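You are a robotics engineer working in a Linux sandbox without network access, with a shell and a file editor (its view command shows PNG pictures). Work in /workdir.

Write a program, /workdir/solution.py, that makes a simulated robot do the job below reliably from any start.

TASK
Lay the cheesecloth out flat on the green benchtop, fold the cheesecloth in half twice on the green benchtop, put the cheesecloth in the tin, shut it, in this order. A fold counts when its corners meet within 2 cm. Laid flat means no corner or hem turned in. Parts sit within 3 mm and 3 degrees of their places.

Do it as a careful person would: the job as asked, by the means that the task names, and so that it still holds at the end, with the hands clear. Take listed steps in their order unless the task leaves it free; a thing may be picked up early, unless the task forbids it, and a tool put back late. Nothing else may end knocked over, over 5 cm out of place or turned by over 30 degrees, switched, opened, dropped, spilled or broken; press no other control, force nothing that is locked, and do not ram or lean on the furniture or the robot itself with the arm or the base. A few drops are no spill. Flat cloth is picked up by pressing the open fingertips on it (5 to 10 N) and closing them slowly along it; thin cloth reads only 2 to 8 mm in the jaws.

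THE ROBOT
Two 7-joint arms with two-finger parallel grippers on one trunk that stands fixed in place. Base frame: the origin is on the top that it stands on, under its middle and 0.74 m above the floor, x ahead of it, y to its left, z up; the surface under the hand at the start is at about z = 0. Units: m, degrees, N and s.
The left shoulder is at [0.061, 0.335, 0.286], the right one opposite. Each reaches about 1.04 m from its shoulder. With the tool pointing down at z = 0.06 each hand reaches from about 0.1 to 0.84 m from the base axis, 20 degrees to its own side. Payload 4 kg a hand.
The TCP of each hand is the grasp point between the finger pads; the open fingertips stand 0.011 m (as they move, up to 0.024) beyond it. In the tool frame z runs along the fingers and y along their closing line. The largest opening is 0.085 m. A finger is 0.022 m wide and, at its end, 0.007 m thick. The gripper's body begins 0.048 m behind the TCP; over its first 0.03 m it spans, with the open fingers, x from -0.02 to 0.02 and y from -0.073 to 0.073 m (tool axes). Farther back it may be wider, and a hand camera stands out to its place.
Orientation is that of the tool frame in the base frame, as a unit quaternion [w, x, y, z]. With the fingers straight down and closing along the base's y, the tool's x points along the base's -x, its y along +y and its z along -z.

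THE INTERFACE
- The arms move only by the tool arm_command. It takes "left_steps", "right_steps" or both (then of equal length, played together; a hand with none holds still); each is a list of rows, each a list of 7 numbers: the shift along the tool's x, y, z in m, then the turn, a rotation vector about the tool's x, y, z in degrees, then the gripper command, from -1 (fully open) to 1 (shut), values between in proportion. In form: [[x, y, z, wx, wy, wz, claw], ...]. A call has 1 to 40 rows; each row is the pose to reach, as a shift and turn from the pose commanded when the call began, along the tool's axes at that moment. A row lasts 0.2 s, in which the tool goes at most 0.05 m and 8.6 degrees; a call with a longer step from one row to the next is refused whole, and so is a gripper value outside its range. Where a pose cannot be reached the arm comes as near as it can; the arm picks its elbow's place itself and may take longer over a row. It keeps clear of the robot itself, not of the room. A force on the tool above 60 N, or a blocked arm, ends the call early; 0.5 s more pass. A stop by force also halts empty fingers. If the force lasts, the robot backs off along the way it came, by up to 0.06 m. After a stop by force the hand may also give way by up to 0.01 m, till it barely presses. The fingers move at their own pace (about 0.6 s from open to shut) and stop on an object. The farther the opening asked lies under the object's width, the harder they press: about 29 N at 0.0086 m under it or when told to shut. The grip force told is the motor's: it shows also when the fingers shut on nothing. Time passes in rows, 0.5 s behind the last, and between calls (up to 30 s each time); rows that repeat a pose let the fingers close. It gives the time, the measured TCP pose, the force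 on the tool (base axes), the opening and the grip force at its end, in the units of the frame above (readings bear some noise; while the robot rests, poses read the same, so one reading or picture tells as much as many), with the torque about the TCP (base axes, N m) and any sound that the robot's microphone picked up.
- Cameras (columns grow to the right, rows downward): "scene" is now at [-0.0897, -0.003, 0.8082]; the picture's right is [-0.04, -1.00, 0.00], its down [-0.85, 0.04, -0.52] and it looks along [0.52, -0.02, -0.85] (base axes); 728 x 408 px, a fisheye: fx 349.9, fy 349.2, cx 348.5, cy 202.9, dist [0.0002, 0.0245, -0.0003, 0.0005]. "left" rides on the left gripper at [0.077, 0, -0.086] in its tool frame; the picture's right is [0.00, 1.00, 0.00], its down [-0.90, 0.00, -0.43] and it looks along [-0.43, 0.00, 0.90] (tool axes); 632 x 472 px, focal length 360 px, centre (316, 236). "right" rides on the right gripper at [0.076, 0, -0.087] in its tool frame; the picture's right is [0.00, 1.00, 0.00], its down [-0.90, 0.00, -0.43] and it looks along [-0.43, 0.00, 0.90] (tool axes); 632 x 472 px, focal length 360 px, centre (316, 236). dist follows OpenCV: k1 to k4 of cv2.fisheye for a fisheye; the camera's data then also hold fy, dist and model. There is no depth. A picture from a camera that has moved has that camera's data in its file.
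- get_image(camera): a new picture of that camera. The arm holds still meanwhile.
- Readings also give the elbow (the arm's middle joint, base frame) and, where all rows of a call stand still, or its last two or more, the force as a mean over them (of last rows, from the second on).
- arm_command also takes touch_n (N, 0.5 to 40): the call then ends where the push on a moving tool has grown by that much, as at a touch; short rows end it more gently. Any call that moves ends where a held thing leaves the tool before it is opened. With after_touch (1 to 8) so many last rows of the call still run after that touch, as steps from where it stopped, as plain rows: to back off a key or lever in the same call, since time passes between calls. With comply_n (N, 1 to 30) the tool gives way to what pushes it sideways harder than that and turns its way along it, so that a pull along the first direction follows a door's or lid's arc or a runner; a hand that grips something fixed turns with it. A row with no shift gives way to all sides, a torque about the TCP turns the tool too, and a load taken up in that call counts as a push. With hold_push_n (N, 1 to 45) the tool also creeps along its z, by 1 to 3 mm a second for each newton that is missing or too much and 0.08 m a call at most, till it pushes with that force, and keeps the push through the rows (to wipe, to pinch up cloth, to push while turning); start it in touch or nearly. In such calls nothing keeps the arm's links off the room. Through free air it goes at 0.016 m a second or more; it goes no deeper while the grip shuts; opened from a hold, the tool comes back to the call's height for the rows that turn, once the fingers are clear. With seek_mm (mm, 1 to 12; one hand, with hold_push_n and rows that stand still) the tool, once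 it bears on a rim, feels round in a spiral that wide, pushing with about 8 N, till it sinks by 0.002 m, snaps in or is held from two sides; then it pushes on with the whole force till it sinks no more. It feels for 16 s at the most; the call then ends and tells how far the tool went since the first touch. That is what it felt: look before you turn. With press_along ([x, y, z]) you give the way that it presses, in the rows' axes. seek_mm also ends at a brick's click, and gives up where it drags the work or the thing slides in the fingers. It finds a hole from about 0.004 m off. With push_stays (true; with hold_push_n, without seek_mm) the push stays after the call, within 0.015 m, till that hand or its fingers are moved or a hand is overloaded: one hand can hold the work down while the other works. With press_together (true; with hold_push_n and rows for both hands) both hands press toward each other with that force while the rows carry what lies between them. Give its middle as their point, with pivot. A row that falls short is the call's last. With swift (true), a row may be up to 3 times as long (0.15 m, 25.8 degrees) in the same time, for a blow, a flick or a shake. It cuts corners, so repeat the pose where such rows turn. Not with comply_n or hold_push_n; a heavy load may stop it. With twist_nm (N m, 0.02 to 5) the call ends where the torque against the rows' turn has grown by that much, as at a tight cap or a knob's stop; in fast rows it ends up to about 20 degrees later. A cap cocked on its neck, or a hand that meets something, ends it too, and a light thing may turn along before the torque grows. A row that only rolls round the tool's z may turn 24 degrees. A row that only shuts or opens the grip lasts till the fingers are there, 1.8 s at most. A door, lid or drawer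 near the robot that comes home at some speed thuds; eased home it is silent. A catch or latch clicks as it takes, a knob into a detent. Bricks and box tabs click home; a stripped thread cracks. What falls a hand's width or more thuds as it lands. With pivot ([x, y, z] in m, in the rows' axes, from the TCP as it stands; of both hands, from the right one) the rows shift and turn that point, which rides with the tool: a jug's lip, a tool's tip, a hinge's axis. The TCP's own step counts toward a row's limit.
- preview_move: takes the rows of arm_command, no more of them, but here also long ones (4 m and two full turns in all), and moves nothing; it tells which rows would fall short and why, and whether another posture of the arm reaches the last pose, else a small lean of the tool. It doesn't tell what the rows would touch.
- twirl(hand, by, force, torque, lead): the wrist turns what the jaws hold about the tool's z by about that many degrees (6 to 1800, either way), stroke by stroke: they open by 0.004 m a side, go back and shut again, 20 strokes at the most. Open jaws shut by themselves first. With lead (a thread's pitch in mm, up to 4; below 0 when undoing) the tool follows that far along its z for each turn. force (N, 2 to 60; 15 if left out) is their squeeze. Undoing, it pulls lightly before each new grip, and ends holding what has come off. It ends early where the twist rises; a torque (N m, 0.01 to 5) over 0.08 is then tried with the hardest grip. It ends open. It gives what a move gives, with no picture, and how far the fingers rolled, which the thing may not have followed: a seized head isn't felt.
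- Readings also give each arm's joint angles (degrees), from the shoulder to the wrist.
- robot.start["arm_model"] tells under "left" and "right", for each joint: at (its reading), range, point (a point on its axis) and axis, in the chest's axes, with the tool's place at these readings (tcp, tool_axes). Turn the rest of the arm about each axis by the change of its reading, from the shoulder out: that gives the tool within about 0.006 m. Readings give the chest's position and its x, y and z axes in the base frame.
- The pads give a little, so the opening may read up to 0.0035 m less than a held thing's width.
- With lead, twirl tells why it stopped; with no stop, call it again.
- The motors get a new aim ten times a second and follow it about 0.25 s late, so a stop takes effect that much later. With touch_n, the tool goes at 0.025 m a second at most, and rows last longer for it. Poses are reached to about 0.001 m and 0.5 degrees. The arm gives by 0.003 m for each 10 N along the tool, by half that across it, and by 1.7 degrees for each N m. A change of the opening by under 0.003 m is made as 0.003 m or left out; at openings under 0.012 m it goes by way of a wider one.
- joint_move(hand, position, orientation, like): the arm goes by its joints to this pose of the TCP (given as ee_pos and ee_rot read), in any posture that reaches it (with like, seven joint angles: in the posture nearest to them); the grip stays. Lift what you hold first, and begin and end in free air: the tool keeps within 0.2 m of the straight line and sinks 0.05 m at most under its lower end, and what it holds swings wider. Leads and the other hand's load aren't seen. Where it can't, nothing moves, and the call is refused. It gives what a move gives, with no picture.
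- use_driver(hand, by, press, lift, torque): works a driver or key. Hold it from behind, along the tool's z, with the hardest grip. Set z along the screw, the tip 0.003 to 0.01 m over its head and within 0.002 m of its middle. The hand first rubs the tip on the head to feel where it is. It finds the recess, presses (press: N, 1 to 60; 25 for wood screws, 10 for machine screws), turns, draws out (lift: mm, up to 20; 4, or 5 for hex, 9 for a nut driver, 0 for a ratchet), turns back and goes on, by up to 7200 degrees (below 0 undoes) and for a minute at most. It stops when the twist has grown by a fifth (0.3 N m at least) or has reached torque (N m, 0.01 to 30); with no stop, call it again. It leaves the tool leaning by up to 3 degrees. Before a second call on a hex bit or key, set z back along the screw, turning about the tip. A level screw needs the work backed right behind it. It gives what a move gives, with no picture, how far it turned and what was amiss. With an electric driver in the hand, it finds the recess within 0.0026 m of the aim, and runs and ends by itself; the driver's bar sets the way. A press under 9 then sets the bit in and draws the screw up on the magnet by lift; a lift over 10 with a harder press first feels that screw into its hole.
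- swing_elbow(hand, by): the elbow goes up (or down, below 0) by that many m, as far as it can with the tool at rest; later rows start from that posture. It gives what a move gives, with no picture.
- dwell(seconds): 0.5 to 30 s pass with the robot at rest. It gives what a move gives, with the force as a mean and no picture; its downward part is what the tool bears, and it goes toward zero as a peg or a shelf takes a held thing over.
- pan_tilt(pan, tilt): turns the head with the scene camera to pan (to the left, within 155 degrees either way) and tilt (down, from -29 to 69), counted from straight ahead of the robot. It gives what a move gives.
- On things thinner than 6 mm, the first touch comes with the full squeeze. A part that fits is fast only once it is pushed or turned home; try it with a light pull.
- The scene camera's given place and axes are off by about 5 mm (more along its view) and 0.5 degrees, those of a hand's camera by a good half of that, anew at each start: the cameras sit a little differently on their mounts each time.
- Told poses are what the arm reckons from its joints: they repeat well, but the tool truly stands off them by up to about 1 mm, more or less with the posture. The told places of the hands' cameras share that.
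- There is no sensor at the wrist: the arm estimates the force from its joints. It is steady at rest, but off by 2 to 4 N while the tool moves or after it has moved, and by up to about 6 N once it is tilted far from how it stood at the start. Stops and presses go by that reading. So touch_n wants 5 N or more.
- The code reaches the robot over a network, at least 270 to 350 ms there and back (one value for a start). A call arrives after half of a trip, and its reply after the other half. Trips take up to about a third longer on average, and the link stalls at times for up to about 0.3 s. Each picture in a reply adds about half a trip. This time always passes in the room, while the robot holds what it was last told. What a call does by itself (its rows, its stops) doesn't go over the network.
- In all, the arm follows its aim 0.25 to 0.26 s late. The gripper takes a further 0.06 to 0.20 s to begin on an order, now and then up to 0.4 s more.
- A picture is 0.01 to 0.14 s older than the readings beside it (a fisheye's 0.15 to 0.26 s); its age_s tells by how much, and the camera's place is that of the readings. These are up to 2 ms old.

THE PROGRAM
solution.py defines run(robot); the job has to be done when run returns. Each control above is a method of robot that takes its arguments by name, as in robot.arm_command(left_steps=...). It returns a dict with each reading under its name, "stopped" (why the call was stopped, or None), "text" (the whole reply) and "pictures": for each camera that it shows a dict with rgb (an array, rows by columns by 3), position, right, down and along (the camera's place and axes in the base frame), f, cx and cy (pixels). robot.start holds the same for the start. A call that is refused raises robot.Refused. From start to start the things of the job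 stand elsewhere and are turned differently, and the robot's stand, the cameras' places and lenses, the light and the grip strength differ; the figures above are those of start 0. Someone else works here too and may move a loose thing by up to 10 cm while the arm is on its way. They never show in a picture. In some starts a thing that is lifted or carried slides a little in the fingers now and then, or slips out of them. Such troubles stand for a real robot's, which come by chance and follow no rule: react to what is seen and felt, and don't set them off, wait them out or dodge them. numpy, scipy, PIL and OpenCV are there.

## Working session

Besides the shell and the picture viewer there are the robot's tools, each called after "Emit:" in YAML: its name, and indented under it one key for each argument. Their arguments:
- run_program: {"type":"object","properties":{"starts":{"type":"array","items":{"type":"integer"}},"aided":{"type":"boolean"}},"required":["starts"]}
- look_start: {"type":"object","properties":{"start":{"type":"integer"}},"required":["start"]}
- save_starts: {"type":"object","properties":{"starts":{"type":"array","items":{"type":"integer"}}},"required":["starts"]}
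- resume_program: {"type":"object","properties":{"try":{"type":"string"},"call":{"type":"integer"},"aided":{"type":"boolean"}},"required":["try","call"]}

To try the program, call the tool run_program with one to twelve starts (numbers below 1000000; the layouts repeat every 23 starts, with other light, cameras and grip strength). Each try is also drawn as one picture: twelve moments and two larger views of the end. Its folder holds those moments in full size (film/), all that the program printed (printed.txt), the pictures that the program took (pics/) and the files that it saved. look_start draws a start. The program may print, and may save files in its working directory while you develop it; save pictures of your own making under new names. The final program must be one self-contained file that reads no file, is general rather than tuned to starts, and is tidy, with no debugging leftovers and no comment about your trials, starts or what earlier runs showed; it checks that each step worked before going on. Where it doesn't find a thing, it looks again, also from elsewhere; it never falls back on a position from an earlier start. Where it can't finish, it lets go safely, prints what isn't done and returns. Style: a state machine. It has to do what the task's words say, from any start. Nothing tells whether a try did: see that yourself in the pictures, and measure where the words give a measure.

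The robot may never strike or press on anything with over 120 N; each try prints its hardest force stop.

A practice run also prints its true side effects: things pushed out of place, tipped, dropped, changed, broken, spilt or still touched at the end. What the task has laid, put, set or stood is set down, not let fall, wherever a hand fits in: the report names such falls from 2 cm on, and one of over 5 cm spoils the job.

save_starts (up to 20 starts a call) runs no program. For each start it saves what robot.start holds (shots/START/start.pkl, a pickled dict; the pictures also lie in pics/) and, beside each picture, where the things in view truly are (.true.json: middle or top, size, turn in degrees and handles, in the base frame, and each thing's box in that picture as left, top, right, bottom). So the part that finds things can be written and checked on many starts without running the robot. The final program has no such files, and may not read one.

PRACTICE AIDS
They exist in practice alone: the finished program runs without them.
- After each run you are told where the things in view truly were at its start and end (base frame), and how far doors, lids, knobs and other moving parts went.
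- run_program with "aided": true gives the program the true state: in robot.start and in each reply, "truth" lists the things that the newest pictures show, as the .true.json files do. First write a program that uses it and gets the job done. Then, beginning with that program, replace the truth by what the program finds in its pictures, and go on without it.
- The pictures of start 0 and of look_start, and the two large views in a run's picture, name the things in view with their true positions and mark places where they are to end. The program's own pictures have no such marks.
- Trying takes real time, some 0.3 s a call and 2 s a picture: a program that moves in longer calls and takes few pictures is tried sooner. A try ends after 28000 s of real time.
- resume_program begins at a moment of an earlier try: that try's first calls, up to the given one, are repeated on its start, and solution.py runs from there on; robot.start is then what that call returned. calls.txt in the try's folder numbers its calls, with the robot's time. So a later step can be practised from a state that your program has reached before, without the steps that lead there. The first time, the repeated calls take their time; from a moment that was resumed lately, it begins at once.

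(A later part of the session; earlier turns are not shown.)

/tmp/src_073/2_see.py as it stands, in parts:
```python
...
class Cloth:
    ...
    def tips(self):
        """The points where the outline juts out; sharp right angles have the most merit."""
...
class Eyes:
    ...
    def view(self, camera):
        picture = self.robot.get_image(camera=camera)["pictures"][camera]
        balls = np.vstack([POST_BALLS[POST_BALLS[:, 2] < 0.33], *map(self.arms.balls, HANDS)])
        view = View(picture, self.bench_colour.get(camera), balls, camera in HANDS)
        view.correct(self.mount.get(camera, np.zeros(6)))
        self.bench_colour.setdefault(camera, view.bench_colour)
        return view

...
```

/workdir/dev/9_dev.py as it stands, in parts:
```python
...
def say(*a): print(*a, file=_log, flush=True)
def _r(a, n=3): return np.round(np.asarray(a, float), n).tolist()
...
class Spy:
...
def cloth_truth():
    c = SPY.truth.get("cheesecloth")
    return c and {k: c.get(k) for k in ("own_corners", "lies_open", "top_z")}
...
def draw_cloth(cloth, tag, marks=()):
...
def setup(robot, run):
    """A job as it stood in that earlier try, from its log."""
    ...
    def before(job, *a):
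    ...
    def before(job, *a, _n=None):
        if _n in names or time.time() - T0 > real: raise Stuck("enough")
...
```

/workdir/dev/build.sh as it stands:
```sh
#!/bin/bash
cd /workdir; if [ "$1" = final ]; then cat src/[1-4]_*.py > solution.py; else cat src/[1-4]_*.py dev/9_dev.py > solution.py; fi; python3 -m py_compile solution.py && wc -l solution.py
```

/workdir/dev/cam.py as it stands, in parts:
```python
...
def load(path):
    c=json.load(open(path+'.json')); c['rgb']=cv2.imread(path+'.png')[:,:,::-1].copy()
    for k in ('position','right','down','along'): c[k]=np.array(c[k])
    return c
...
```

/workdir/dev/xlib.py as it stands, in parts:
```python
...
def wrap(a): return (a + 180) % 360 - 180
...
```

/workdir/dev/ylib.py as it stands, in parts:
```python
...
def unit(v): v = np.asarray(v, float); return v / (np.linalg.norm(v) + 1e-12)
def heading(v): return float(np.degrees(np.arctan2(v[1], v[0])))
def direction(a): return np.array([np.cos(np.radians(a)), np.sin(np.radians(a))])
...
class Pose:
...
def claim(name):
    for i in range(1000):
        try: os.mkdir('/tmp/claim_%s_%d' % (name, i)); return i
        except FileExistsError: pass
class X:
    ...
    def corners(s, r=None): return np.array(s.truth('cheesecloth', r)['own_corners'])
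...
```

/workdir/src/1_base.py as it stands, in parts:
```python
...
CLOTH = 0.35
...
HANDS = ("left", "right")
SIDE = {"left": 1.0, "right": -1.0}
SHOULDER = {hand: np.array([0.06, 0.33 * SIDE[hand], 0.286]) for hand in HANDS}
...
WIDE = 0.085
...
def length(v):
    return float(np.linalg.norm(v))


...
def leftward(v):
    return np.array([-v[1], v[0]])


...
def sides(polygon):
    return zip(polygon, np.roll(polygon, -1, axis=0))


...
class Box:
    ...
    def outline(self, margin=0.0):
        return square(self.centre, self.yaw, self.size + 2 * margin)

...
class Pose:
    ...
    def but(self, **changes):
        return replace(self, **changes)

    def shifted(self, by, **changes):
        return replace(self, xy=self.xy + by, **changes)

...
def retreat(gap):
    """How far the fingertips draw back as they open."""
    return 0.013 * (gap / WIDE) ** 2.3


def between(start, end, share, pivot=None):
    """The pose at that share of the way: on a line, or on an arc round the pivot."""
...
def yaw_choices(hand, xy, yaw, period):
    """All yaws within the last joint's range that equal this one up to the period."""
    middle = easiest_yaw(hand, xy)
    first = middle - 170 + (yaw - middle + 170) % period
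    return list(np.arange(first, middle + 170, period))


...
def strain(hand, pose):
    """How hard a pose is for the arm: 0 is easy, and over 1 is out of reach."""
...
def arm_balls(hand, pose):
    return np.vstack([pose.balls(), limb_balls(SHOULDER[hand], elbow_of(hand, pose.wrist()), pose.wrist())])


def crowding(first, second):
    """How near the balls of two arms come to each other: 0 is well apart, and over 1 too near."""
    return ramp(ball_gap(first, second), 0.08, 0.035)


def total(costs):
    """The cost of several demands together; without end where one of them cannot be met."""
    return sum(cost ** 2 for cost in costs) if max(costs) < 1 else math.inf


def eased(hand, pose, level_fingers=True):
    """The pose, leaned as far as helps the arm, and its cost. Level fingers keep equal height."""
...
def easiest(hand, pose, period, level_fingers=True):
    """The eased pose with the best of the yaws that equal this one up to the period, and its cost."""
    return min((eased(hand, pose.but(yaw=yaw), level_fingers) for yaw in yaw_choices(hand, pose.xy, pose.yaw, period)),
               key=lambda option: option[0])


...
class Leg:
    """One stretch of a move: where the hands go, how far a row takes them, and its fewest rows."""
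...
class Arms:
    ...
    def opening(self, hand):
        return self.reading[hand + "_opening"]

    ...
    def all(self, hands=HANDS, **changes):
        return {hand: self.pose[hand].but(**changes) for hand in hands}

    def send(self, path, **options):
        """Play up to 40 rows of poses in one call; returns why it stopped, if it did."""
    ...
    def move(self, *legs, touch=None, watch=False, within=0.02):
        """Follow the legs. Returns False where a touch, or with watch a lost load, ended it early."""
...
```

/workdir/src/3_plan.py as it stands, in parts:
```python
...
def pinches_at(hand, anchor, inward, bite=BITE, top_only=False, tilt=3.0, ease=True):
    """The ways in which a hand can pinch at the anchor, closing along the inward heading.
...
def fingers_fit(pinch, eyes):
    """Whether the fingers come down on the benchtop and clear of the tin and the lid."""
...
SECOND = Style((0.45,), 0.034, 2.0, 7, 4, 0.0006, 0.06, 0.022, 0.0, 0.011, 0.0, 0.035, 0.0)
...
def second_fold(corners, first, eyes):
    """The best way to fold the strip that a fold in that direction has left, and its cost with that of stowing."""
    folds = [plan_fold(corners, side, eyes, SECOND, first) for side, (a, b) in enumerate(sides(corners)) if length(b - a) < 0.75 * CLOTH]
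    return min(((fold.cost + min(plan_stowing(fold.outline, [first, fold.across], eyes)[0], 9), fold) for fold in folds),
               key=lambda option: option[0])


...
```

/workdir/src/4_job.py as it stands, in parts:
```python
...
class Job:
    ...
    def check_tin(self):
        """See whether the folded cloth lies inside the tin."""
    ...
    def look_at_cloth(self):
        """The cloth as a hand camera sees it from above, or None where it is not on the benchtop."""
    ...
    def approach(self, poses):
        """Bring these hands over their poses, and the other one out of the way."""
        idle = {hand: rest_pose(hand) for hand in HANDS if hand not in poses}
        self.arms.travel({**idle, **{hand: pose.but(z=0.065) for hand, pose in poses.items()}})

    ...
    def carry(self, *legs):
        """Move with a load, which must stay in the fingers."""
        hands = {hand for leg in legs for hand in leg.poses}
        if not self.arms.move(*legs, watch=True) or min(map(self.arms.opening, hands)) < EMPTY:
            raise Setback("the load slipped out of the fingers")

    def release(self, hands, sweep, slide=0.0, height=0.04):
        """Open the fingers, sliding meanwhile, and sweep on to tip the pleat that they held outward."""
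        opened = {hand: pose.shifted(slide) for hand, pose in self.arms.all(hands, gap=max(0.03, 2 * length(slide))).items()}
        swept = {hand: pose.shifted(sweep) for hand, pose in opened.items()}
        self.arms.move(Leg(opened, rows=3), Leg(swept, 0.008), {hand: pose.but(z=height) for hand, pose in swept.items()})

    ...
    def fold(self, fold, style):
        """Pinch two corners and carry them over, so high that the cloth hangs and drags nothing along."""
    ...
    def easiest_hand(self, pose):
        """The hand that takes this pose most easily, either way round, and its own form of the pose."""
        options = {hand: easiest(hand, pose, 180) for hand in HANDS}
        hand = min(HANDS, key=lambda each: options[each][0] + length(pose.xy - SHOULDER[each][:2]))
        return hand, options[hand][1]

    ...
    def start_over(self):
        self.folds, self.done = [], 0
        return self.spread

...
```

```bash
cd /workdir; cat > dev/lab2.py <<'EOF'
def shot(job, *cams):
    for c in cams: job.eyes.view(c)
    say("  SHOT", SPY.n, cams, "open", [round(1000 * job.arms.opening(h), 1) for h in HANDS], json.dumps(cloth_truth()))
def squeeze(job, poses, push=10, rows=8, comp=0.3):
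    arms = job.arms
    job.approach(poses)
    arms.move(Leg({h: p.but(z=0.02) for h, p in poses.items()}, 0.025), Leg({h: p.but(z=0.004 - retreat(p.gap) + 0.0002 * length(p.lean)) for h, p in poses.items()}, 0.008))
    arms.send([arms.all(poses)] * 4, hold_push_n=push)
    now = arms.all(poses)
    arms.send([{h: p.but(xy=now[h].xy, gap=p.gap * (1 - s), z=now[h].z + comp * (retreat(p.gap) - retreat(p.gap * (1 - s)))) for h, p in poses.items()} for s in (*np.linspace(0, 1, rows + 1)[1:], 1.0)], hold_push_n=push)
    say("  OPENING", *["%.1f" % (1000 * arms.opening(h)) for h in poses])
def look(job):
    job.cloth = job.look_at_cloth(); job.corners = job.cloth.corners(); job.expected = job.cloth.centre, job.expected[1]
def cost_of(poses):
    return total([strain(h, p) for h, p in poses.items()] + [crowding(*(arm_balls(h, p) for h, p in poses.items()))] if len(poses) == 2 else [strain(h, p) for h, p in poses.items()])
def centre_lift(job, gap=0.04, inset=0.012, lean=25, push=7):
    arms = job.arms; loose = job.folds[0]
    M = np.mean(sorted(job.corners, key=lambda q: q @ loose)[:2], axis=0); u = leftward(loose)
    hand, pose = job.easiest_hand(Pose(M + inset * loose, 0.0, heading(loose), gap))
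    squeeze(job, {hand: pose}, push, 6)
    held = pose.but(gap=0.0, lean=(0.0, 0.0)); mid = M + 0.08 * loose
    job.carry(Leg({hand: held.but(z=0.03)}, 0.01), Leg({hand: held.but(xy=M + 0.04 * loose, z=0.15, lean=-loose * lean / 2)}, 0.02), Leg({hand: held.but(xy=mid, z=0.30, lean=-loose * lean)}, 0.02), Leg({hand: held.but(xy=mid, z=0.30, lean=-loose * lean)}, rows=3))
    shot(job, "scene", hand)
    half = CLOTH / 2 / math.sqrt(2); way = u * np.sign(u[1]) * SIDE[hand]
    steps = ((-0.05 - half, 0.29), (-0.05 - half, 0.255), (0.05 - half, 0.2), (0.0, 0.11), (half - 0.05, 0.035), (half - 0.015, 0.012))
    job.carry(*(Leg({hand: held.but(xy=mid + s * way, z=z + 0.004, lean=-loose * lean)}, 0.02) for s, z in steps))
    job.release([hand], 0.02 * way)
    job.folds.append(way); job.expected = mid, 45.0
def middle_lift(job, gap=0.04, inset=0.016, push=7, sense=1):
    arms = job.arms; c = job.corners; mids = (c + np.roll(c, 1, axis=0)) / 2; centre = c.mean(axis=0)
    ends = {h: max(mids, key=lambda q: SIDE[h] * (q - centre) @ direction(job.place.yaw + 90)) for h in HANDS}
    v = unit(ends["left"] - ends["right"]); u = -leftward(v) * sense
    poses = {h: easiest(h, Pose(ends[h] - SIDE[h] * inset * v, 0.0, heading(v), gap), 180)[1] for h in HANDS}
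    squeeze(job, poses, push, 6)
    at = lambda s, z, out=0.0: {h: p.but(xy=p.xy + s * u + SIDE[h] * out * v, z=z, gap=0.0) for h, p in poses.items()}
    job.carry(Leg(at(0, 0.03), 0.01), Leg(at(0, 0.16), 0.02), Leg(at(-0.04, 0.215), 0.02), Leg(at(-0.13, 0.215), 0.02), Leg(at(-0.13, 0.215), rows=2))
    shot(job, "scene")
    job.carry(*(Leg(at(s, z), 0.02) for s, z in ((-0.125, 0.185), (-0.02, 0.135), (0.04, 0.065), (0.075, 0.02), (0.085, 0.009))))
    job.release(list(HANDS), 0.025 * u)
    job.folds.append(-u); job.expected = centre, heading(u)
def end_grips(job, d, lean):
    loose = job.folds[0]
    for side, (a, b) in enumerate(sides(job.corners)):
        if length(b - a) > 0.26: continue
        u = leftward(unit(b - a)); far = job.corners[(side + 3) % 4], job.corners[(side + 2) % 4]
        for hands in itertools.permutations(HANDS):
            outs = {hands[0]: unit(a - b), hands[1]: unit(b - a)}; tips = dict(zip(hands, (a, b)))
            ins = {h: unit(u - outs[h]) for h in HANDS}
            for yaws in itertools.product(*(yaw_choices(h, tips[h], heading(ins[h]), 180) for h in HANDS)):
                yield u, outs, ins, dict(zip(hands, far)), {h: Pose(tips[h] + d * ins[h], 0.0, y, 0.08, -ins[h] * lean) for h, y in zip(HANDS, yaws)}
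def s_lay(job, d=0.022, lean=18):
    arms = job.arms; options = []; drop = CLOTH - 0.02; w = direction(job.place.yaw); end = job.place.centre - 0.12 * w
    for u, outs, ins, far, poses in end_grips(job, d, lean):
        turn = wrap(heading(w) - heading(u)); mid = np.mean([p.xy for p in poses.values()], axis=0)
        def at(xy, z, t, poses=poses, mid=mid):
            R = np.column_stack([direction(t), direction(t + 90)])
            return {h: Pose(xy + 0.96 * R @ (p.xy - mid), z, p.yaw + t, 0.0, R @ p.lean) for h, p in poses.items()}
        path = [at(mid + 0.01 * u, 0.03, 0), at(mid + 0.1 * u, 0.17, 0), at(mid + 0.19 * u, 0.3, 0), at(mid + 0.19 * u, drop + 0.045, 0), at(end, drop + 0.045, turn / 2)]
        path += [at(end + s * w, z, turn) for s, z in ((-0.04, drop + 0.04), (-0.035, drop + 0.016), (0.08, drop - 0.034), (0.225, 0.125), (0.19, 0.118), (0.05, 0.011))]
        options.append((cost_of(poses) + max(map(cost_of, path)), poses, path, at, turn, [round(cost_of(q), 1) for q in [poses] + path]))
    for o in options: say("  OPT", o[-1])
    cost, poses, path, at, turn, _ = min(options, key=lambda o: (o[0], sum(c == math.inf for c in o[-1]))); say("  PLAN", cost)
    squeeze(job, poses)
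    job.carry(*(Leg(q, 0.025) for q in path[:6])); shot(job, "scene")
    job.carry(*(Leg(q, 0.025) for q in path[6:-1])); shot(job, "scene", "left")
    c = np.array(cloth_truth()["own_corners"]); free = c[np.argsort(c[:, 2])[:2], :2].mean(axis=0)
    side = np.sign((free - end) @ leftward(w)); goal = free - side * leftward(w) * CLOTH / 4 + (d * 0.707 - 0.004) * w
    top = end + 0.19 * w
    job.carry(Leg(at(top + 0.6 * (goal - top), 0.06, turn), 0.02), Leg(at(top + 0.95 * (goal - top), 0.022, turn), 0.02), Leg(at(goal, 0.012, turn), 0.007)); shot(job, "scene", "left")
    job.release(list(HANDS), 0 * w)
    job.folds = [side * leftward(w), -w]; job.expected = goal + 0.07 * w, heading(w)
def over(job, d=0.022, lean=18, arrive=36, twist=90, short=0.03):
    options = []
    for u, outs, ins, far, poses in end_grips(job, d, lean):
        goals = {}
        for h, p in poses.items():
            sense = np.sign(wrap(heading(outs[h]) - heading(u))); t = direction(heading(ins[h]) + sense * twist)
            goals[h] = Pose(far[h] - short * u - 0.02 * outs[h], 0.024, p.yaw + sense * twist, 0.0, t * arrive)
        path = [{h: between(poses[h], goals[h], s).but(z=z) for h in HANDS} for s, z in ((0.02, 0.025), (0.2, 0.08), (0.5, 0.15), (0.8, 0.08), (0.97, 0.035), (1, 0.024))]
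        options.append((cost_of(poses) + max(map(cost_of, path)), poses, path, u, [round(cost_of(q), 1) for q in [poses] + path]))
    for o in options: say("  OPT", o[-1])
    cost, poses, path, u, _ = min(options, key=lambda o: (o[0], sum(c == math.inf for c in o[-1]))); say("  PLAN", cost)
    squeeze(job, poses)
    job.carry(*(Leg(q, 0.02) for q in path)); shot(job, "scene", "left", "right")
    job.release(list(HANDS), 0 * u, 0.0, 0.07)
    job.folds.append(u); job.expected = job.corners.mean(axis=0) + 0.087 * u, heading(u)
def begin(robot, run, folds):
    job = setup(robot, run); job.eyes.boxes_moved = lambda v: False
    if folds: job.folds = [next(f for f in (pickle.load(open(f, "rb"))["folds"] for f in sorted(__import__("glob").glob("/workdir/runs/%s/c*.pkl" % run))) if len(f) == 1)[0]]; job.expected = job.place.centre + 0.087 * job.folds[0], job.place.yaw
    look(job); return job
EOF
cat > dev/variant.py <<'EOF'
exec(open("/workdir/dev/lab2.py").read(), globals())
def experiment(robot):
    k = claim("r79")
    job = begin(robot, "077_start20", 1)
    (centre_lift, s_lay, over)[k](job); look(job)
EOF
dev/build.sh; cat dev/pics.py
```

```text
1894 solution.py
import glob,re
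def picmap(d):
    """call number -> picture file"""
    calls=[int(m.group(1)) for l in open(d+'/log.txt') for m in [re.match(r'    #(\d+) get_image',l)] if m]
    fs=[f for f in sorted(glob.glob(d+'/pics/*.png')) if not f.split('/')[-1].startswith('000')]
    return dict(zip(calls,fs)) if len(calls)==len(fs) else print('mismatch',d,len(calls),len(fs)) or {}
```

Emit:
resume_program:
  try: "077_start20"
  call: 70
  aided: true

```text
start 20: the program ran to its end; ended at 236 s after 15 calls; force stops 0; side effects: none; picture: runs/079_start20/film.png
truly, at the start (base frame, m): cheesecloth middle [0.378, -0.06, 0.019], its own corners [[0.314, -0.133, 0.001], [0.323, -0.014, 0.001], [0.33, -0.003, 0.013], [0.453, -0.162, 0.001]], 26% lying open; green benchtop top [0.28, -0.05, 0.0], turned -90.0 degrees; cloth tin top [0.365, 0.315, 0.004], turned -86.0 degrees; tin middle [0.365, 0.315, 0.023], turned -86.0 degrees; blue tin lid middle [0.378, -0.471, 0.022], turned 28.0 degrees
truly, at the end (base frame, m): cheesecloth middle [0.34, -0.101, 0.018], its own corners [[0.382, -0.06, 0.001], [0.339, -0.005, 0.004], [0.308, 0.0, 0.001], [0.357, -0.084, 0.001]], 19% lying open; green benchtop top [0.28, -0.05, 0.0], turned -90.0 degrees; cloth tin top [0.365, 0.315, 0.004], turned -86.0 degrees; tin middle [0.365, 0.315, 0.023], turned -86.0 degrees; blue tin lid middle [0.378, -0.471, 0.022], turned 28.0 degrees
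```

Emit:
resume_program:
  try: "077_start20"
  call: 70
  aided: true

```text
start 20: the program ran to its end; ended at 222 s after 11 calls; force stops 0; side effects: none; picture: runs/080_start20/film.png
truly, at the start (base frame, m): cheesecloth middle [0.378, -0.06, 0.019], its own corners [[0.314, -0.133, 0.001], [0.323, -0.014, 0.001], [0.33, -0.003, 0.013], [0.453, -0.162, 0.001]], 26% lying open; green benchtop top [0.28, -0.05, 0.0], turned -90.0 degrees; cloth tin top [0.365, 0.315, 0.004], turned -86.0 degrees; tin middle [0.365, 0.315, 0.023], turned -86.0 degrees; blue tin lid middle [0.378, -0.471, 0.022], turned 28.0 degrees
truly, at the end (base frame, m): cheesecloth middle [0.346, -0.063, 0.002], its own corners [[0.262, -0.24, 0.002], [0.257, 0.112, 0.001], [0.258, 0.113, 0.003], [0.266, -0.24, 0.004]], 52% lying open; green benchtop top [0.28, -0.05, 0.0], turned -90.0 degrees; cloth tin top [0.365, 0.315, 0.004], turned -86.0 degrees; tin middle [0.365, 0.315, 0.023], turned -86.0 degrees; blue tin lid middle [0.378, -0.471, 0.022], turned 28.0 degrees
```

Emit:
resume_program:
  try: "077_start20"
  call: 70
  aided: true

```text
start 20: the program ran to its end; ended at 218 s after 10 calls; force stops 0; side effects: none; picture: runs/081_start20/film.png
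truly, at the start (base frame, m): cheesecloth middle [0.378, -0.06, 0.019], its own corners [[0.314, -0.133, 0.001], [0.323, -0.014, 0.001], [0.33, -0.003, 0.013], [0.453, -0.162, 0.001]], 26% lying open; green benchtop top [0.28, -0.05, 0.0], turned -90.0 degrees; cloth tin top [0.365, 0.315, 0.004], turned -86.0 degrees; tin middle [0.365, 0.315, 0.023], turned -86.0 degrees; blue tin lid middle [0.378, -0.471, 0.022], turned 28.0 degrees
truly, at the end (base frame, m): cheesecloth middle [0.346, -0.063, 0.002], its own corners [[0.262, -0.24, 0.002], [0.257, 0.112, 0.001], [0.258, 0.113, 0.003], [0.266, -0.24, 0.004]], 52% lying open; green benchtop top [0.28, -0.05, 0.0], turned -90.0 degrees; cloth tin top [0.365, 0.315, 0.004], turned -86.0 degrees; tin middle [0.365, 0.315, 0.023], turned -86.0 degrees; blue tin lid middle [0.378, -0.471, 0.022], turned 28.0 degrees
```

```bash
cd /workdir; for d in runs/079* runs/080* runs/081*; do echo == $d; grep -v "^    #" $d/log.txt | cut -c1-260; ls $d/pics | grep png | tr '\n' ' '; done
```

```text
== runs/079_start20
  SHAPE area 0.0644 whole True sides [0.3583, 0.176, 0.3623, 0.1769] blunt [0.0, 0.003, 0.0, 0.001] wavy 0.0031 creases 9 corners [[0.259, 0.114], [0.263, -0.245], [0.439, -0.244], [0.436, 0.118]]
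  TRUE {"own_corners": [[0.262, -0.24, 0.002], [0.257, 0.112, 0.001], [0.258, 0.113, 0.003], [0.266, -0.24, 0.004]], "lies_open": 0.52, "top_z": 0.012}
  OPENING 6.4
  SHOT 11 ('scene', 'right') open [85.1, 3.7] {"own_corners": [[0.353, -0.109, 0.093], [0.309, -0.046, 0.097], [0.294, -0.05, 0.102], [0.346, -0.117, 0.105]], "lies_open": 0.1, "top_z": 0.316}
  HELD {"own_corners": [[0.382, -0.06, 0.001], [0.339, -0.007, 0.004], [0.307, 0.0, 0.001], [0.357, -0.084, 0.001]], "lies_open": 0.17, "top_z": 0.053}
  RELEASED {"own_corners": [[0.382, -0.06, 0.001], [0.339, -0.005, 0.004], [0.308, 0.0, 0.001], [0.357, -0.084, 0.001]], "lies_open": 0.19, "top_z": 0.055}
  SHAPE area 0.0233 whole True sides [0.0902, 0.2, 0.1609, 0.1648] blunt [0.016, 0.011, 0.006, 0.011] wavy 0.0291 creases 857 corners [[0.286, -0.155], [0.354, -0.214], [0.447, -0.036], [0.293, 0.01]]
  TRUE {"own_corners": [[0.382, -0.06, 0.001], [0.339, -0.005, 0.004], [0.308, 0.0, 0.001], [0.357, -0.084, 0.001]], "lies_open": 0.19, "top_z": 0.055}
END t=235.6 real=78 {"own_corners": [[0.382, -0.06, 0.001], [0.339, -0.005, 0.004], [0.308, 0.0, 0.001], [0.357, -0.084, 0.001]], "lies_open": 0.19, "top_z": 0.055} {'name': 'blue tin lid', 'centre': [0.378, -0.471, 0.022], 'size': [0.248, 0.248, 0.043], 'yaw'
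095_left.png 097_left.png 107_scene.png 108_right.png 113_left.png == runs/080_start20
  SHAPE area 0.0644 whole True sides [0.3579, 0.1756, 0.3621, 0.1772] blunt [0.0, 0.003, 0.0, 0.001] wavy 0.0032 creases 0 corners [[0.259, 0.113], [0.263, -0.245], [0.439, -0.244], [0.436, 0.118]]
  TRUE {"own_corners": [[0.262, -0.24, 0.002], [0.257, 0.112, 0.001], [0.258, 0.113, 0.003], [0.266, -0.24, 0.004]], "lies_open": 0.52, "top_z": 0.012}
  OPT [inf, inf, inf, inf, inf, 0.3, inf, inf, inf, inf, inf, inf]
  OPT [inf, inf, inf, inf, inf, 0.3, np.float64(1.2), np.float64(1.2), inf, inf, inf, inf]
  OPT [inf, inf, inf, inf, inf, 0.3, inf, inf, np.float64(1.1), np.float64(0.6), np.float64(0.7), inf]
  OPT [inf, inf, inf, inf, inf, inf, inf, inf, inf, inf, inf, inf]
  OPT [inf, inf, inf, inf, inf, inf, inf, inf, inf, inf, inf, inf]
  OPT [inf, inf, inf, inf, inf, inf, inf, inf, inf, inf, inf, inf]
  OPT [inf, inf, inf, inf, inf, inf, inf, inf, inf, inf, inf, inf]
  OPT [inf, inf, 0.9, inf, inf, inf, inf, inf, inf, inf, inf, inf]
  OPT [inf, inf, inf, inf, inf, inf, inf, inf, inf, inf, inf, inf]
  OPT [0.4, 0.4, 0.2, 0.2, 0.2, 0.2, inf, inf, inf, inf, inf, inf]
  OPT [0.4, 0.4, 0.2, 0.2, 0.2, 0.2, inf, inf, inf, inf, inf, inf]
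  OPT [0.4, 0.4, 0.2, 0.2, 0.2, 0.2, inf, inf, inf, inf, inf, inf]
  OPT [inf, inf, 0.2, 0.2, inf, inf, inf, inf, inf, inf, inf, inf]
  PLAN inf
    REFUSED joint_move right it found no way there; nothing moved
  OPENING 56.4 56.4
CRASH Traceback (most recent call last):
  File "solution.py", line 1854, in run
    try: globals().get("experiment", lambda r: Job(r).run())(SPY)
         ~~~~~~~~~~~~~~~~~~~~~~~~~~~~~~~~~~~~~~~~~~~~~~~~~~~^^^^^
  File "<string>", line 5, in experiment
  File "<string>", line 64, in s_lay
  File "solution.py", line 1585, in carry
    raise Setback("the load slipped out of the fingers")
<run_path>.Setback: the load slipped out of the fingers

END t=221.5 real=30 {"own_corners": [[0.262, -0.24, 0.002], [0.257, 0.112, 0.001], [0.258, 0.113, 0.003], [0.266, -0.24, 0.004]], "lies_open": 0.52, "top_z": 0.012} {'name': 'blue tin lid', 'centre': [0.378, -0.471, 0.022], 'size': [0.248, 0.248, 0.043], 'yaw'
096_left.png 098_left.png == runs/081_start20
  SHAPE area 0.0643 whole True sides [0.3578, 0.1759, 0.3618, 0.1775] blunt [0.001, 0.003, 0.001, 0.001] wavy 0.0034 creases 18 corners [[0.259, 0.113], [0.263, -0.245], [0.439, -0.244], [0.436, 0.118]]
  TRUE {"own_corners": [[0.262, -0.24, 0.002], [0.257, 0.112, 0.001], [0.258, 0.113, 0.003], [0.266, -0.24, 0.004]], "lies_open": 0.52, "top_z": 0.012}
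  OPT [inf, inf, inf, 0.2, inf, inf, inf]
  OPT [inf, inf, inf, 0.2, inf, inf, inf]
  OPT [inf, inf, inf, 1.1, inf, inf, inf]
  OPT [inf, inf, inf, 1.1, inf, inf, inf]
  OPT [inf, inf, inf, inf, inf, inf, inf]
  OPT [inf, inf, inf, inf, inf, inf, inf]
  OPT [inf, inf, inf, 0.9, 0.2, inf, inf]
  OPT [inf, inf, inf, 0.2, 0.1, inf, inf]
  OPT [inf, inf, 0.3, 0.6, inf, inf, inf]
  OPT [0.4, 0.4, 0.3, 0.2, inf, inf, inf]
  OPT [0.4, 0.4, 0.3, 0.6, inf, inf, inf]
  OPT [0.4, 0.4, 0.3, 0.2, inf, inf, inf]
  OPT [inf, inf, 0.3, 0.2, inf, inf, inf]
  PLAN inf
  OPENING 49.2 45.5
CRASH Traceback (most recent call last):
  File "solution.py", line 1854, in run
    try: globals().get("experiment", lambda r: Job(r).run())(SPY)
         ~~~~~~~~~~~~~~~~~~~~~~~~~~~~~~~~~~~~~~~~~~~~~~~~~~~^^^^^
  File "<string>", line 5, in experiment
  File "<string>", line 84, in over
  File "solution.py", line 1584, in carry
    if not self.arms.move(*legs, watch=True) or min(map(self.arms.opening, hands)) < EMPTY:
           ~~~~~~~~~~~~~~^^^^^^^^^^^^^^^^^^^
  File "solution.py", line 405, in move
    raise Setback(f"the {hand} hand fell short of its pose")
<run_path>.Setback: the left hand fell short of its pose

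END t=217.8 real=24 {"own_corners": [[0.262, -0.24, 0.002], [0.257, 0.112, 0.001], [0.258, 0.113, 0.003], [0.266, -0.24, 0.004]], "lies_open": 0.52, "top_z": 0.012} {'name': 'blue tin lid', 'centre': [0.378, -0.471, 0.022], 'size': [0.248, 0.248, 0.043], 'yaw'
096_left.png 098_left.png 
```

```bash
cd /workdir/runs/079_start20; python3 -c "
import cv2,numpy as np
a=[cv2.imread('pics/'+f) for f in ('107_scene.png','108_right.png','113_left.png')]
a[0]=cv2.resize(a[0][40:400,200:560],(472,472))
cv2.imwrite('/tmp/m.png',cv2.resize(np.hstack(a),None,fx=.8,fy=.8))"
```

```text
(no output)
```

View /tmp/m.png

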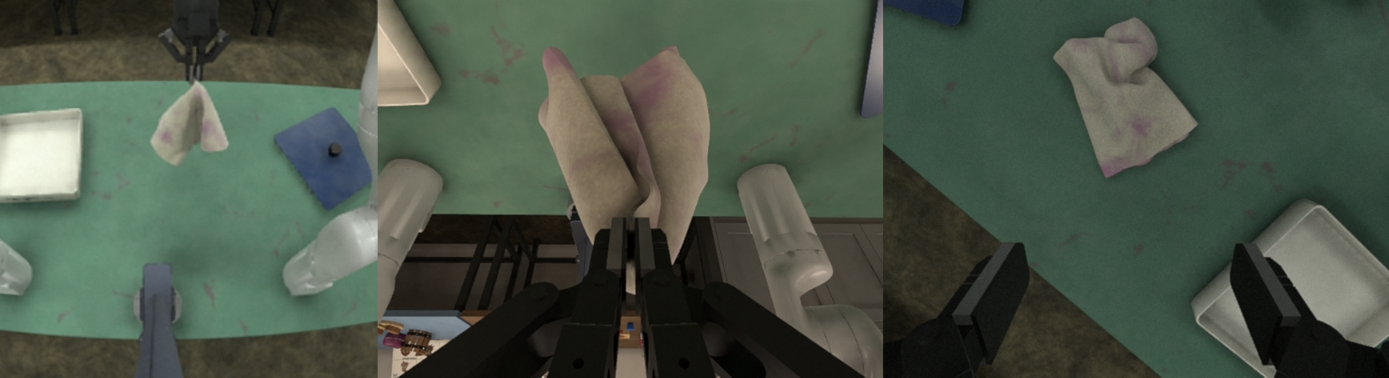

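```bash
cd /workdir; cat >> dev/lab2.py <<'EOF'
def level_plough(job, hand, p, push=22, rounds=2, dh=0.0021, rows=8, late=0.001, close_push=None, cap=8, start_err=0.0, comp=0.8):
    arms = job.arms; way = direction(p.inward); g0 = p.pose.gap
    tilt = lambda gap, dh=dh: min(cap, math.degrees(math.asin(dh / (gap + 0.007))))
    base = np.array(p.pose.lean); pose = p.pose.but(lean=base - (tilt(g0) + start_err) * way)
    job.approach({hand: pose})
    arms.move(Leg({hand: pose.but(z=0.02)}, 0.025), Leg({hand: pose.but(z=0.003 - retreat(g0) + 0.0002 * length(base))}, 0.008))
    log = []
    def note(): log.append("t%.2f z%.1f f%.0f q%.2f" % (-arms.pose[hand].lean @ way, 1000 * arms.pose[hand].z, arms.reading[hand + "_force"][2], np.array(arms.reading[hand + "_ft_torque"][:2]) @ leftward(way)))
    note(); before = arms.pose[hand]
    arms.send([arms.all([hand])] * 5, hold_push_n=push); note()
    for _ in range(rounds):
        now = arms.pose[hand]; give = (now.lean - before.lean) @ way; before = now
        arms.send([{hand: now.but(lean=now.lean + give * way)}] * 2, hold_push_n=push); note()
    now = arms.pose[hand]; path = []
    for share in (*np.linspace(0, 1, rows + 1)[1:], 1.0):
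        gap = g0 * (1 - share)
        path.append({hand: now.shifted((p.anchor - pose.xy) * share, gap=gap, lean=now.lean - (tilt(gap, dh + late * min(1, 2 * share)) - tilt(g0)) * way, z=now.z + comp * (retreat(g0) - retreat(gap)))})
    _, stopped = arms.send(path, hold_push_n=close_push or push); note()
    say("  LEVEL", " | ".join(log), stopped or "")
    return pose, base
def try_pinch(job, side, share, bite=0.045, margin=0.009, **kw):
    global HEM_MARGIN
    arms = job.arms; a, b = job.corners[side], job.corners[(side + 1) % 4]; u = leftward(unit(b - a)); HEM_MARGIN = margin
    if (a - b) @ job.folds[0] < 0: a, b = b, a
    edge = a + share * (b - a)
    options = [(p.cost + length(edge - SHOULDER[h][:2]), h, p) for h in HANDS for p in pinches_at(h, edge + bite * u, heading(u), bite, tilt=0) if p.cost < 0.8 and fingers_fit(p, job.eyes)]
    HEM_MARGIN = 0.006
    if not options: return
    _, hand, p = min(options, key=lambda o: o[0]); say("  SPOT", side, share, hand, kw)
    pose, base = level_plough(job, hand, p, **kw)
    low = arms.pose[hand].but(lean=base)
    arms.move(Leg({hand: low.shifted(0.005 * u, z=0.02)}, 0.01), Leg({hand: low.shifted(0.02 * u, z=0.045)}, 0.012), within=1.0)
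    job.eyes.view(hand); say("  OPENING %.1f" % (1000 * arms.opening(hand)))
    say("  PEEK", SPY.n, hand, json.dumps(dict(anchor=_r(p.anchor, 4), inward=p.inward, gap=p.pose.gap, opening=arms.opening(hand), folds=len(job.folds))), json.dumps(cloth_truth()))
    arms.move(Leg({hand: low.shifted(-0.01 * u, z=0.012)}, 0.015), Leg({hand: pose.but(z=0.005, lean=base)}, rows=4), {hand: pose.but(z=0.05, lean=base)}, within=1.0)
def short_sides(job): return [k for k, (a, b) in enumerate(sides(job.corners)) if length(b - a) < 0.26]
EOF
cat > dev/variant.py <<'EOF'
exec(open("/workdir/dev/lab2.py").read(), globals())
def experiment(robot):
    job = begin(robot, "077_start20", 1); s = short_sides(job)
    try_pinch(job, s[0], 0.47, push=22, rounds=3, start_err=1.5)
    try_pinch(job, s[1], 0.47, push=22, rounds=3, start_err=-1.5)
    try_pinch(job, s[0], 0.15, push=22, rounds=3)
    try_pinch(job, s[1], 0.15, push=22, rounds=3, close_push=10)
    look(job)
EOF
cat dev/peeks.py
```

```text
import sys,glob,json,cv2,numpy as np
sys.path.insert(0,'/workdir/dev'); from pics import picmap
cells=[]; folds=int(sys.argv[2])
for d in sorted(glob.glob('/workdir/runs/%s_*'%sys.argv[1]), key=lambda s:int(s.split('start')[-1])):
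    m=picmap(d)
    for l in open(d+'/log.txt'):
        if l.startswith('  PEEK'):
            n=int(l.split()[1]); info=json.JSONDecoder().raw_decode(l[l.index('{'):])[0]
            if info['folds']==folds and n in m:
                im=cv2.imread(m[n])[130:472,66:566]; im=cv2.resize(im,(380,260),interpolation=cv2.INTER_AREA)
                cv2.putText(im,'%s #%d o%.1f g%.0f'%(d.split('start')[-1],n,info['opening']*1000,info['gap']*1000),(3,14),0,0.5,(0,255,255),1); cells.append(im)
N=4; cells+=[np.zeros_like(cells[0])]*(-len(cells)%N)
cv2.imwrite('/tmp/p.png',np.vstack([np.hstack(cells[k:k+N]) for k in range(0,len(cells),N)]))
```

Emit:
resume_program:
  try: "077_start20"
  call: 70
  aided: true

```text
start 20: the program ran to its end; ended at 295 s after 50 calls; force stops 0; side effects: none; picture: runs/082_start20/film.png
truly, at the start (base frame, m): cheesecloth middle [0.378, -0.06, 0.019], its own corners [[0.314, -0.133, 0.001], [0.323, -0.014, 0.001], [0.33, -0.003, 0.013], [0.453, -0.162, 0.001]], 26% lying open; green benchtop top [0.28, -0.05, 0.0], turned -90.0 degrees; cloth tin top [0.365, 0.315, 0.004], turned -86.0 degrees; tin middle [0.365, 0.315, 0.023], turned -86.0 degrees; blue tin lid middle [0.378, -0.471, 0.022], turned 28.0 degrees
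truly, at the end (base frame, m): cheesecloth middle [0.343, -0.058, 0.003], its own corners [[0.258, -0.231, 0.001], [0.258, 0.107, 0.001], [0.258, 0.107, 0.004], [0.264, -0.232, 0.003]], 49% lying open; green benchtop top [0.28, -0.05, 0.0], turned -90.0 degrees; cloth tin top [0.365, 0.315, 0.004], turned -86.0 degrees; tin middle [0.365, 0.315, 0.023], turned -86.0 degrees; blue tin lid middle [0.378, -0.471, 0.022], turned 28.0 degrees
```

```bash
cd /workdir; grep -E "SPOT|LEVEL|OPEN|CRASH|Error" runs/082*/log.txt | cut -c1-260; python3 dev/peeks.py 082 1
```

```text
  SPOT 1 0.47 right {'push': 22, 'rounds': 3, 'start_err': 1.5}
  LEVEL t3.67 z-1.9 f-1 q-0.36 | t2.86 z-4.0 f21 q0.19 | t2.29 z-3.8 f22 q0.03 | t1.83 z-3.8 f21 q-0.11 | t1.38 z-3.9 f21 q-0.25 | t7.34 z1.3 f20 q-0.12 
  OPENING 4.8
  SPOT 3 0.47 left {'push': 22, 'rounds': 3, 'start_err': -1.5}
  LEVEL t0.46 z-1.3 f-1 q0.07 | t0.46 z-4.2 f23 q0.24 | t0.46 z-4.2 f22 q0.24 | t0.46 z-4.2 f22 q0.23 | t0.46 z-4.2 f22 q0.26 | t6.43 z1.2 f21 q0.12 
  OPENING 6.4
  SPOT 1 0.15 right {'push': 22, 'rounds': 3}
  LEVEL t1.83 z-0.9 f-1 q-0.02 | t1.72 z-2.9 f22 q0.08 | t1.61 z-2.9 f22 q0.09 | t1.61 z-2.9 f22 q0.09 | t1.61 z-2.9 f22 q0.10 | t7.14 z1.8 f20 q0.07 
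  OPENING 6.0
  SPOT 3 0.15 left {'push': 22, 'rounds': 3, 'close_push': 10}
  LEVEL t1.95 z-1.9 f-1 q0.14 | t1.83 z-3.6 f22 q0.42 | t1.83 z-3.6 f22 q0.45 | t1.83 z-3.6 f22 q0.45 | t1.83 z-3.6 f22 q0.43 | t7.91 z1.4 f7 q-0.11 
  OPENING 5.5
mismatch /workdir/runs/082_start20 6 7Traceback (most recent call last):
  File "/workdir/dev/peeks.py", line 12, in <module>
    N=4; cells+=[np.zeros_like(cells[0])]*(-len(cells)%N)
                               ~~~~~^^^
IndexError: list index out of range
```

View /tmp/p.png

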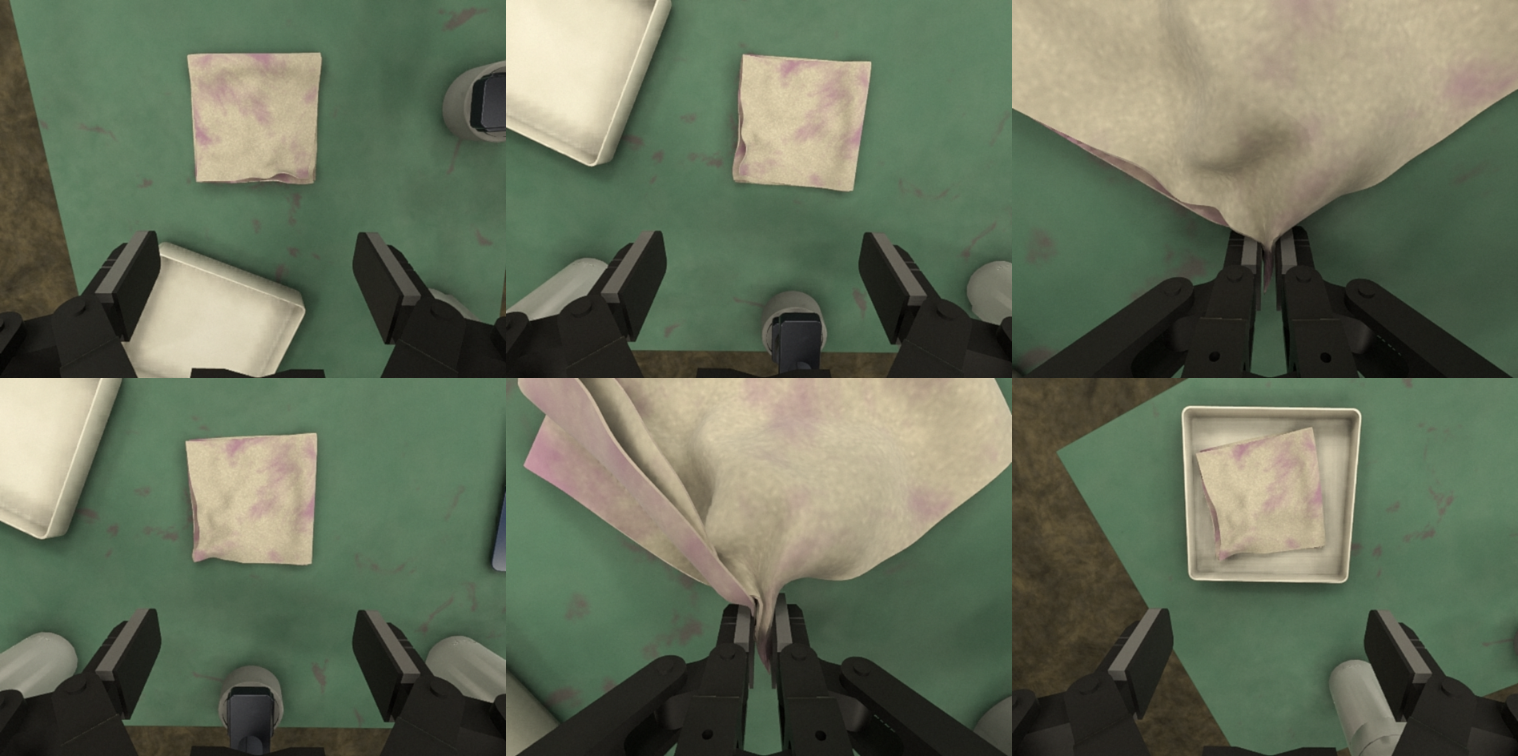

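```bash
cd /workdir; sed -i "s/    return dict(zip(calls,fs))/    fs=fs[1:] if len(fs)==len(calls)+1 else fs\n    return dict(zip(calls,fs))/" dev/pics.py; python3 dev/peeks.py 082 1; grep PEEK runs/082*/log.txt | cut -c130-300
```

```text
ners": [[0.291, -0.227, 0.04], [0.258, 0.105, 0.001], [0.259, 0.105, 0.003], [0.291, -0.22, 0.042]], "lies_open": 0.45, "top_z": 0.058}
ers": [[0.263, -0.235, 0.001], [0.287, 0.1, 0.042], [0.287, 0.094, 0.05], [0.269, -0.234, 0.003]], "lies_open": 0.44, "top_z": 0.059}
ers": [[0.262, -0.181, 0.038], [0.259, 0.112, 0.001], [0.262, 0.112, 0.003], [0.269, -0.182, 0.041]], "lies_open": 0.47, "top_z": 0.055}
ers": [[0.258, -0.231, 0.001], [0.26, 0.052, 0.043], [0.263, 0.053, 0.045], [0.264, -0.232, 0.003]], "lies_open": 0.45, "top_z": 0.063}
```

View /tmp/p.png

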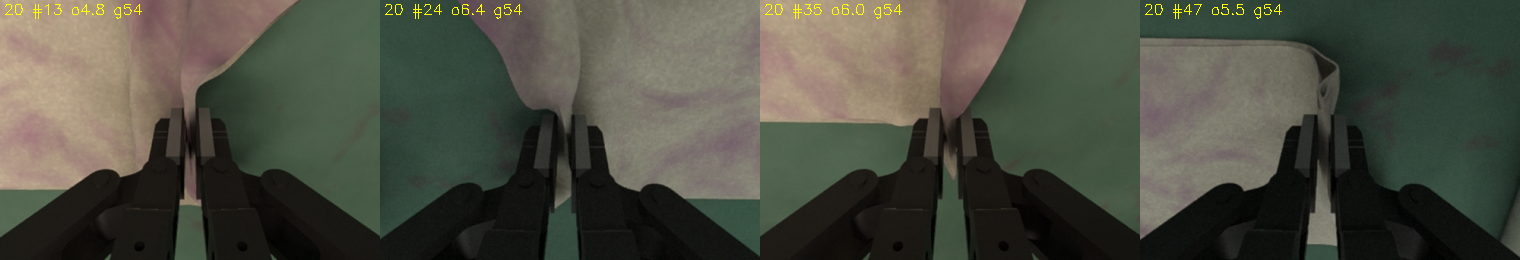

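```bash
cd /workdir; cat >> dev/lab2.py <<'EOF'
def fold2(job, bite=0.045, share=0.47, short=0.042, aside=0.004, height=0.1, sweep=0.045, slide=0.0, rest=0.011, margin=0.009, **kw):
    global HEM_MARGIN
    arms = job.arms
    SECOND.bite, SECOND.tilt, SECOND.short, SECOND.aside, SECOND.height, SECOND.shares, SECOND.rest = bite, 0, short, aside, height, (share,), rest
    HEM_MARGIN = margin; fold = second_fold(job.corners, job.folds[0], job.eyes)[1]; HEM_MARGIN = 0.006
    if fold.cost == math.inf: return job.start_over()
    (hand, p), = fold.pinches.items(); u = fold.across
    draw_cloth(job.cloth, "cloth", [(hand, p)]); say("  PINCH", [(hand, _r(p.anchor), round(p.inward), round(p.pose.yaw), _r(p.pose.lean, 0), round(p.cost, 2), False)])
    pose, base = level_plough(job, hand, p, **{"rounds": 0, **kw})
    low = arms.pose[hand].but(lean=base)
    arms.move(Leg({hand: low.shifted(0.005 * u, z=0.02)}, 0.01), Leg({hand: low.shifted(0.02 * u, z=0.045)}, 0.012), within=1.0)
    job.eyes.view(hand); say("  OPENING %.1f" % (1000 * arms.opening(hand)))
    say("  PEEK", SPY.n, hand, json.dumps(dict(anchor=_r(p.anchor, 4), inward=p.inward, gap=p.pose.gap, opening=arms.opening(hand), folds=len(job.folds))), json.dumps(cloth_truth()))
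    top, goal = fold.tops[hand], fold.goals[hand]
    job.carry(Leg({hand: top}, 0.02), *(Leg({hand: between(top, goal, s).but(z=z + 0.0002 * length(goal.lean))}, step) for s, z, step in ((0.6, 0.48 * height, 0.02), (0.94, rest + 0.012, 0.02), (1.0, rest, 0.007))))
    job.release([hand], sweep * u, slide * u)
    job.folds.append(u); job.expected, job.ironings = (fold.outline.mean(axis=0), heading(u)), 2
    return job.inspect
def stow2(job, d=0.024, flip=30, push=10):
    arms, eyes = job.arms, job.eyes
    corner = max(job.corners, key=lambda q: q @ sum(job.folds)); inward = unit(job.corners.mean(axis=0) - corner); half = CLOTH / 2 / math.sqrt(2); options = []
    steps = ((0.01 - half, 0.30, 1), (0.01 - half, 0.24, 1), (0.05 - half, 0.17, 1), (0.0, 0.095, .7), (half - d - 0.015, 0.03, .2), (half - d, 0.009, 0))
    for hand, k, lean in itertools.product(HANDS, range(4), (flip, flip / 2)):
        way = direction(eyes.tin.yaw + 45 + 90 * k); turn = wrap(heading(-way) - heading(inward))
        for p in pinches_at(hand, corner + d * inward, heading(inward) + 90, WIDE - HEM_MARGIN, top_only=True):
            if p.cost < 1 and fingers_fit(p, eyes) and length(eyes.tin.centre - SHOULDER[hand][:2]) < 0.75:
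                path = [eased(hand, Pose(eyes.tin.centre + ahead * way, z, p.pose.yaw + turn, 0.0, -way * lean * f)) for ahead, z, f in steps]
                options.append((total([p.cost, max(c for c, _ in path)]) + abs(turn) / 1000 + (flip - lean) / 30, hand, p, [q for _, q in path], way, lean))
    if not options: return job.start_over()
    cost, hand, p, path, way, flip = min(options, key=lambda o: o[0]); say("  PLAN", cost, flip)
    draw_cloth(job.cloth, "cloth", [(hand, p)])
    squeeze(job, {hand: p.pose}, push)
    held = arms.pose[hand].but(lean=np.array(p.pose.lean))
    arms.move(Leg({hand: held.shifted(0.005 * inward, z=0.02)}, 0.01), Leg({hand: held.shifted(0.02 * inward, z=0.045)}, 0.012), within=1.0)
    job.eyes.view(hand); say("  PEEK", SPY.n, hand, json.dumps(dict(anchor=_r(p.anchor, 4), inward=p.inward, gap=p.pose.gap, opening=arms.opening(hand), folds=len(job.folds))), json.dumps(cloth_truth()))
    job.carry(Leg({hand: eased(hand, held.shifted(0.05 * inward, z=0.15, lean=inward * flip * 0.7))[1]}, 0.02), Leg({hand: eased(hand, held.shifted(0.12 * inward, z=path[0].z, lean=inward * flip))[1]}, 0.02),
              Leg({hand: path[0]}, 0.025, arc=True), Leg({hand: path[0]}, rows=3))
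    job.carry(*(Leg({hand: q}, 0.015) for q in path[1:]))
    job.release([hand], 0 * way, 0 * way, 0.07)
    return job.check_tin
EOF
cat > dev/variant.py <<'EOF'
exec(open("/workdir/dev/lab2.py").read(), globals())
def experiment(robot):
    job = begin(robot, "077_start20", 0)
    middle_lift(job); look(job)
    say("STATE fold_again"); fold2(job); look(job)
    say("STATE stow"); stow2(job); job.check_tin()
EOF
```

```text
(no output)
```

Emit:
resume_program:
  try: "077_start20"
  call: 60
  aided: true

```text
start 20: the program ran to its end; ended at 279 s after 41 calls; force stops 0; side effects: none; picture: runs/083_start20/film.png
truly, at the start (base frame, m): cheesecloth middle [0.378, -0.06, 0.019], its own corners [[0.314, -0.133, 0.001], [0.323, -0.014, 0.001], [0.33, -0.003, 0.013], [0.453, -0.162, 0.001]], 26% lying open; green benchtop top [0.28, -0.05, 0.0], turned -90.0 degrees; cloth tin top [0.365, 0.315, 0.004], turned -86.0 degrees; tin middle [0.365, 0.315, 0.023], turned -86.0 degrees; blue tin lid middle [0.378, -0.471, 0.022], turned 28.0 degrees
truly, at the end (base frame, m): cheesecloth middle [0.432, 0.339, 0.027], its own corners [[0.295, 0.247, 0.005], [0.294, 0.25, 0.006], [0.508, 0.314, 0.01], [0.449, 0.291, 0.036]], 26% lying open; green benchtop top [0.28, -0.05, 0.0], turned -90.0 degrees; cloth tin top [0.365, 0.315, 0.004], turned -86.0 degrees; tin middle [0.365, 0.315, 0.023], turned -86.0 degrees; blue tin lid middle [0.378, -0.471, 0.022], turned 28.0 degrees
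```

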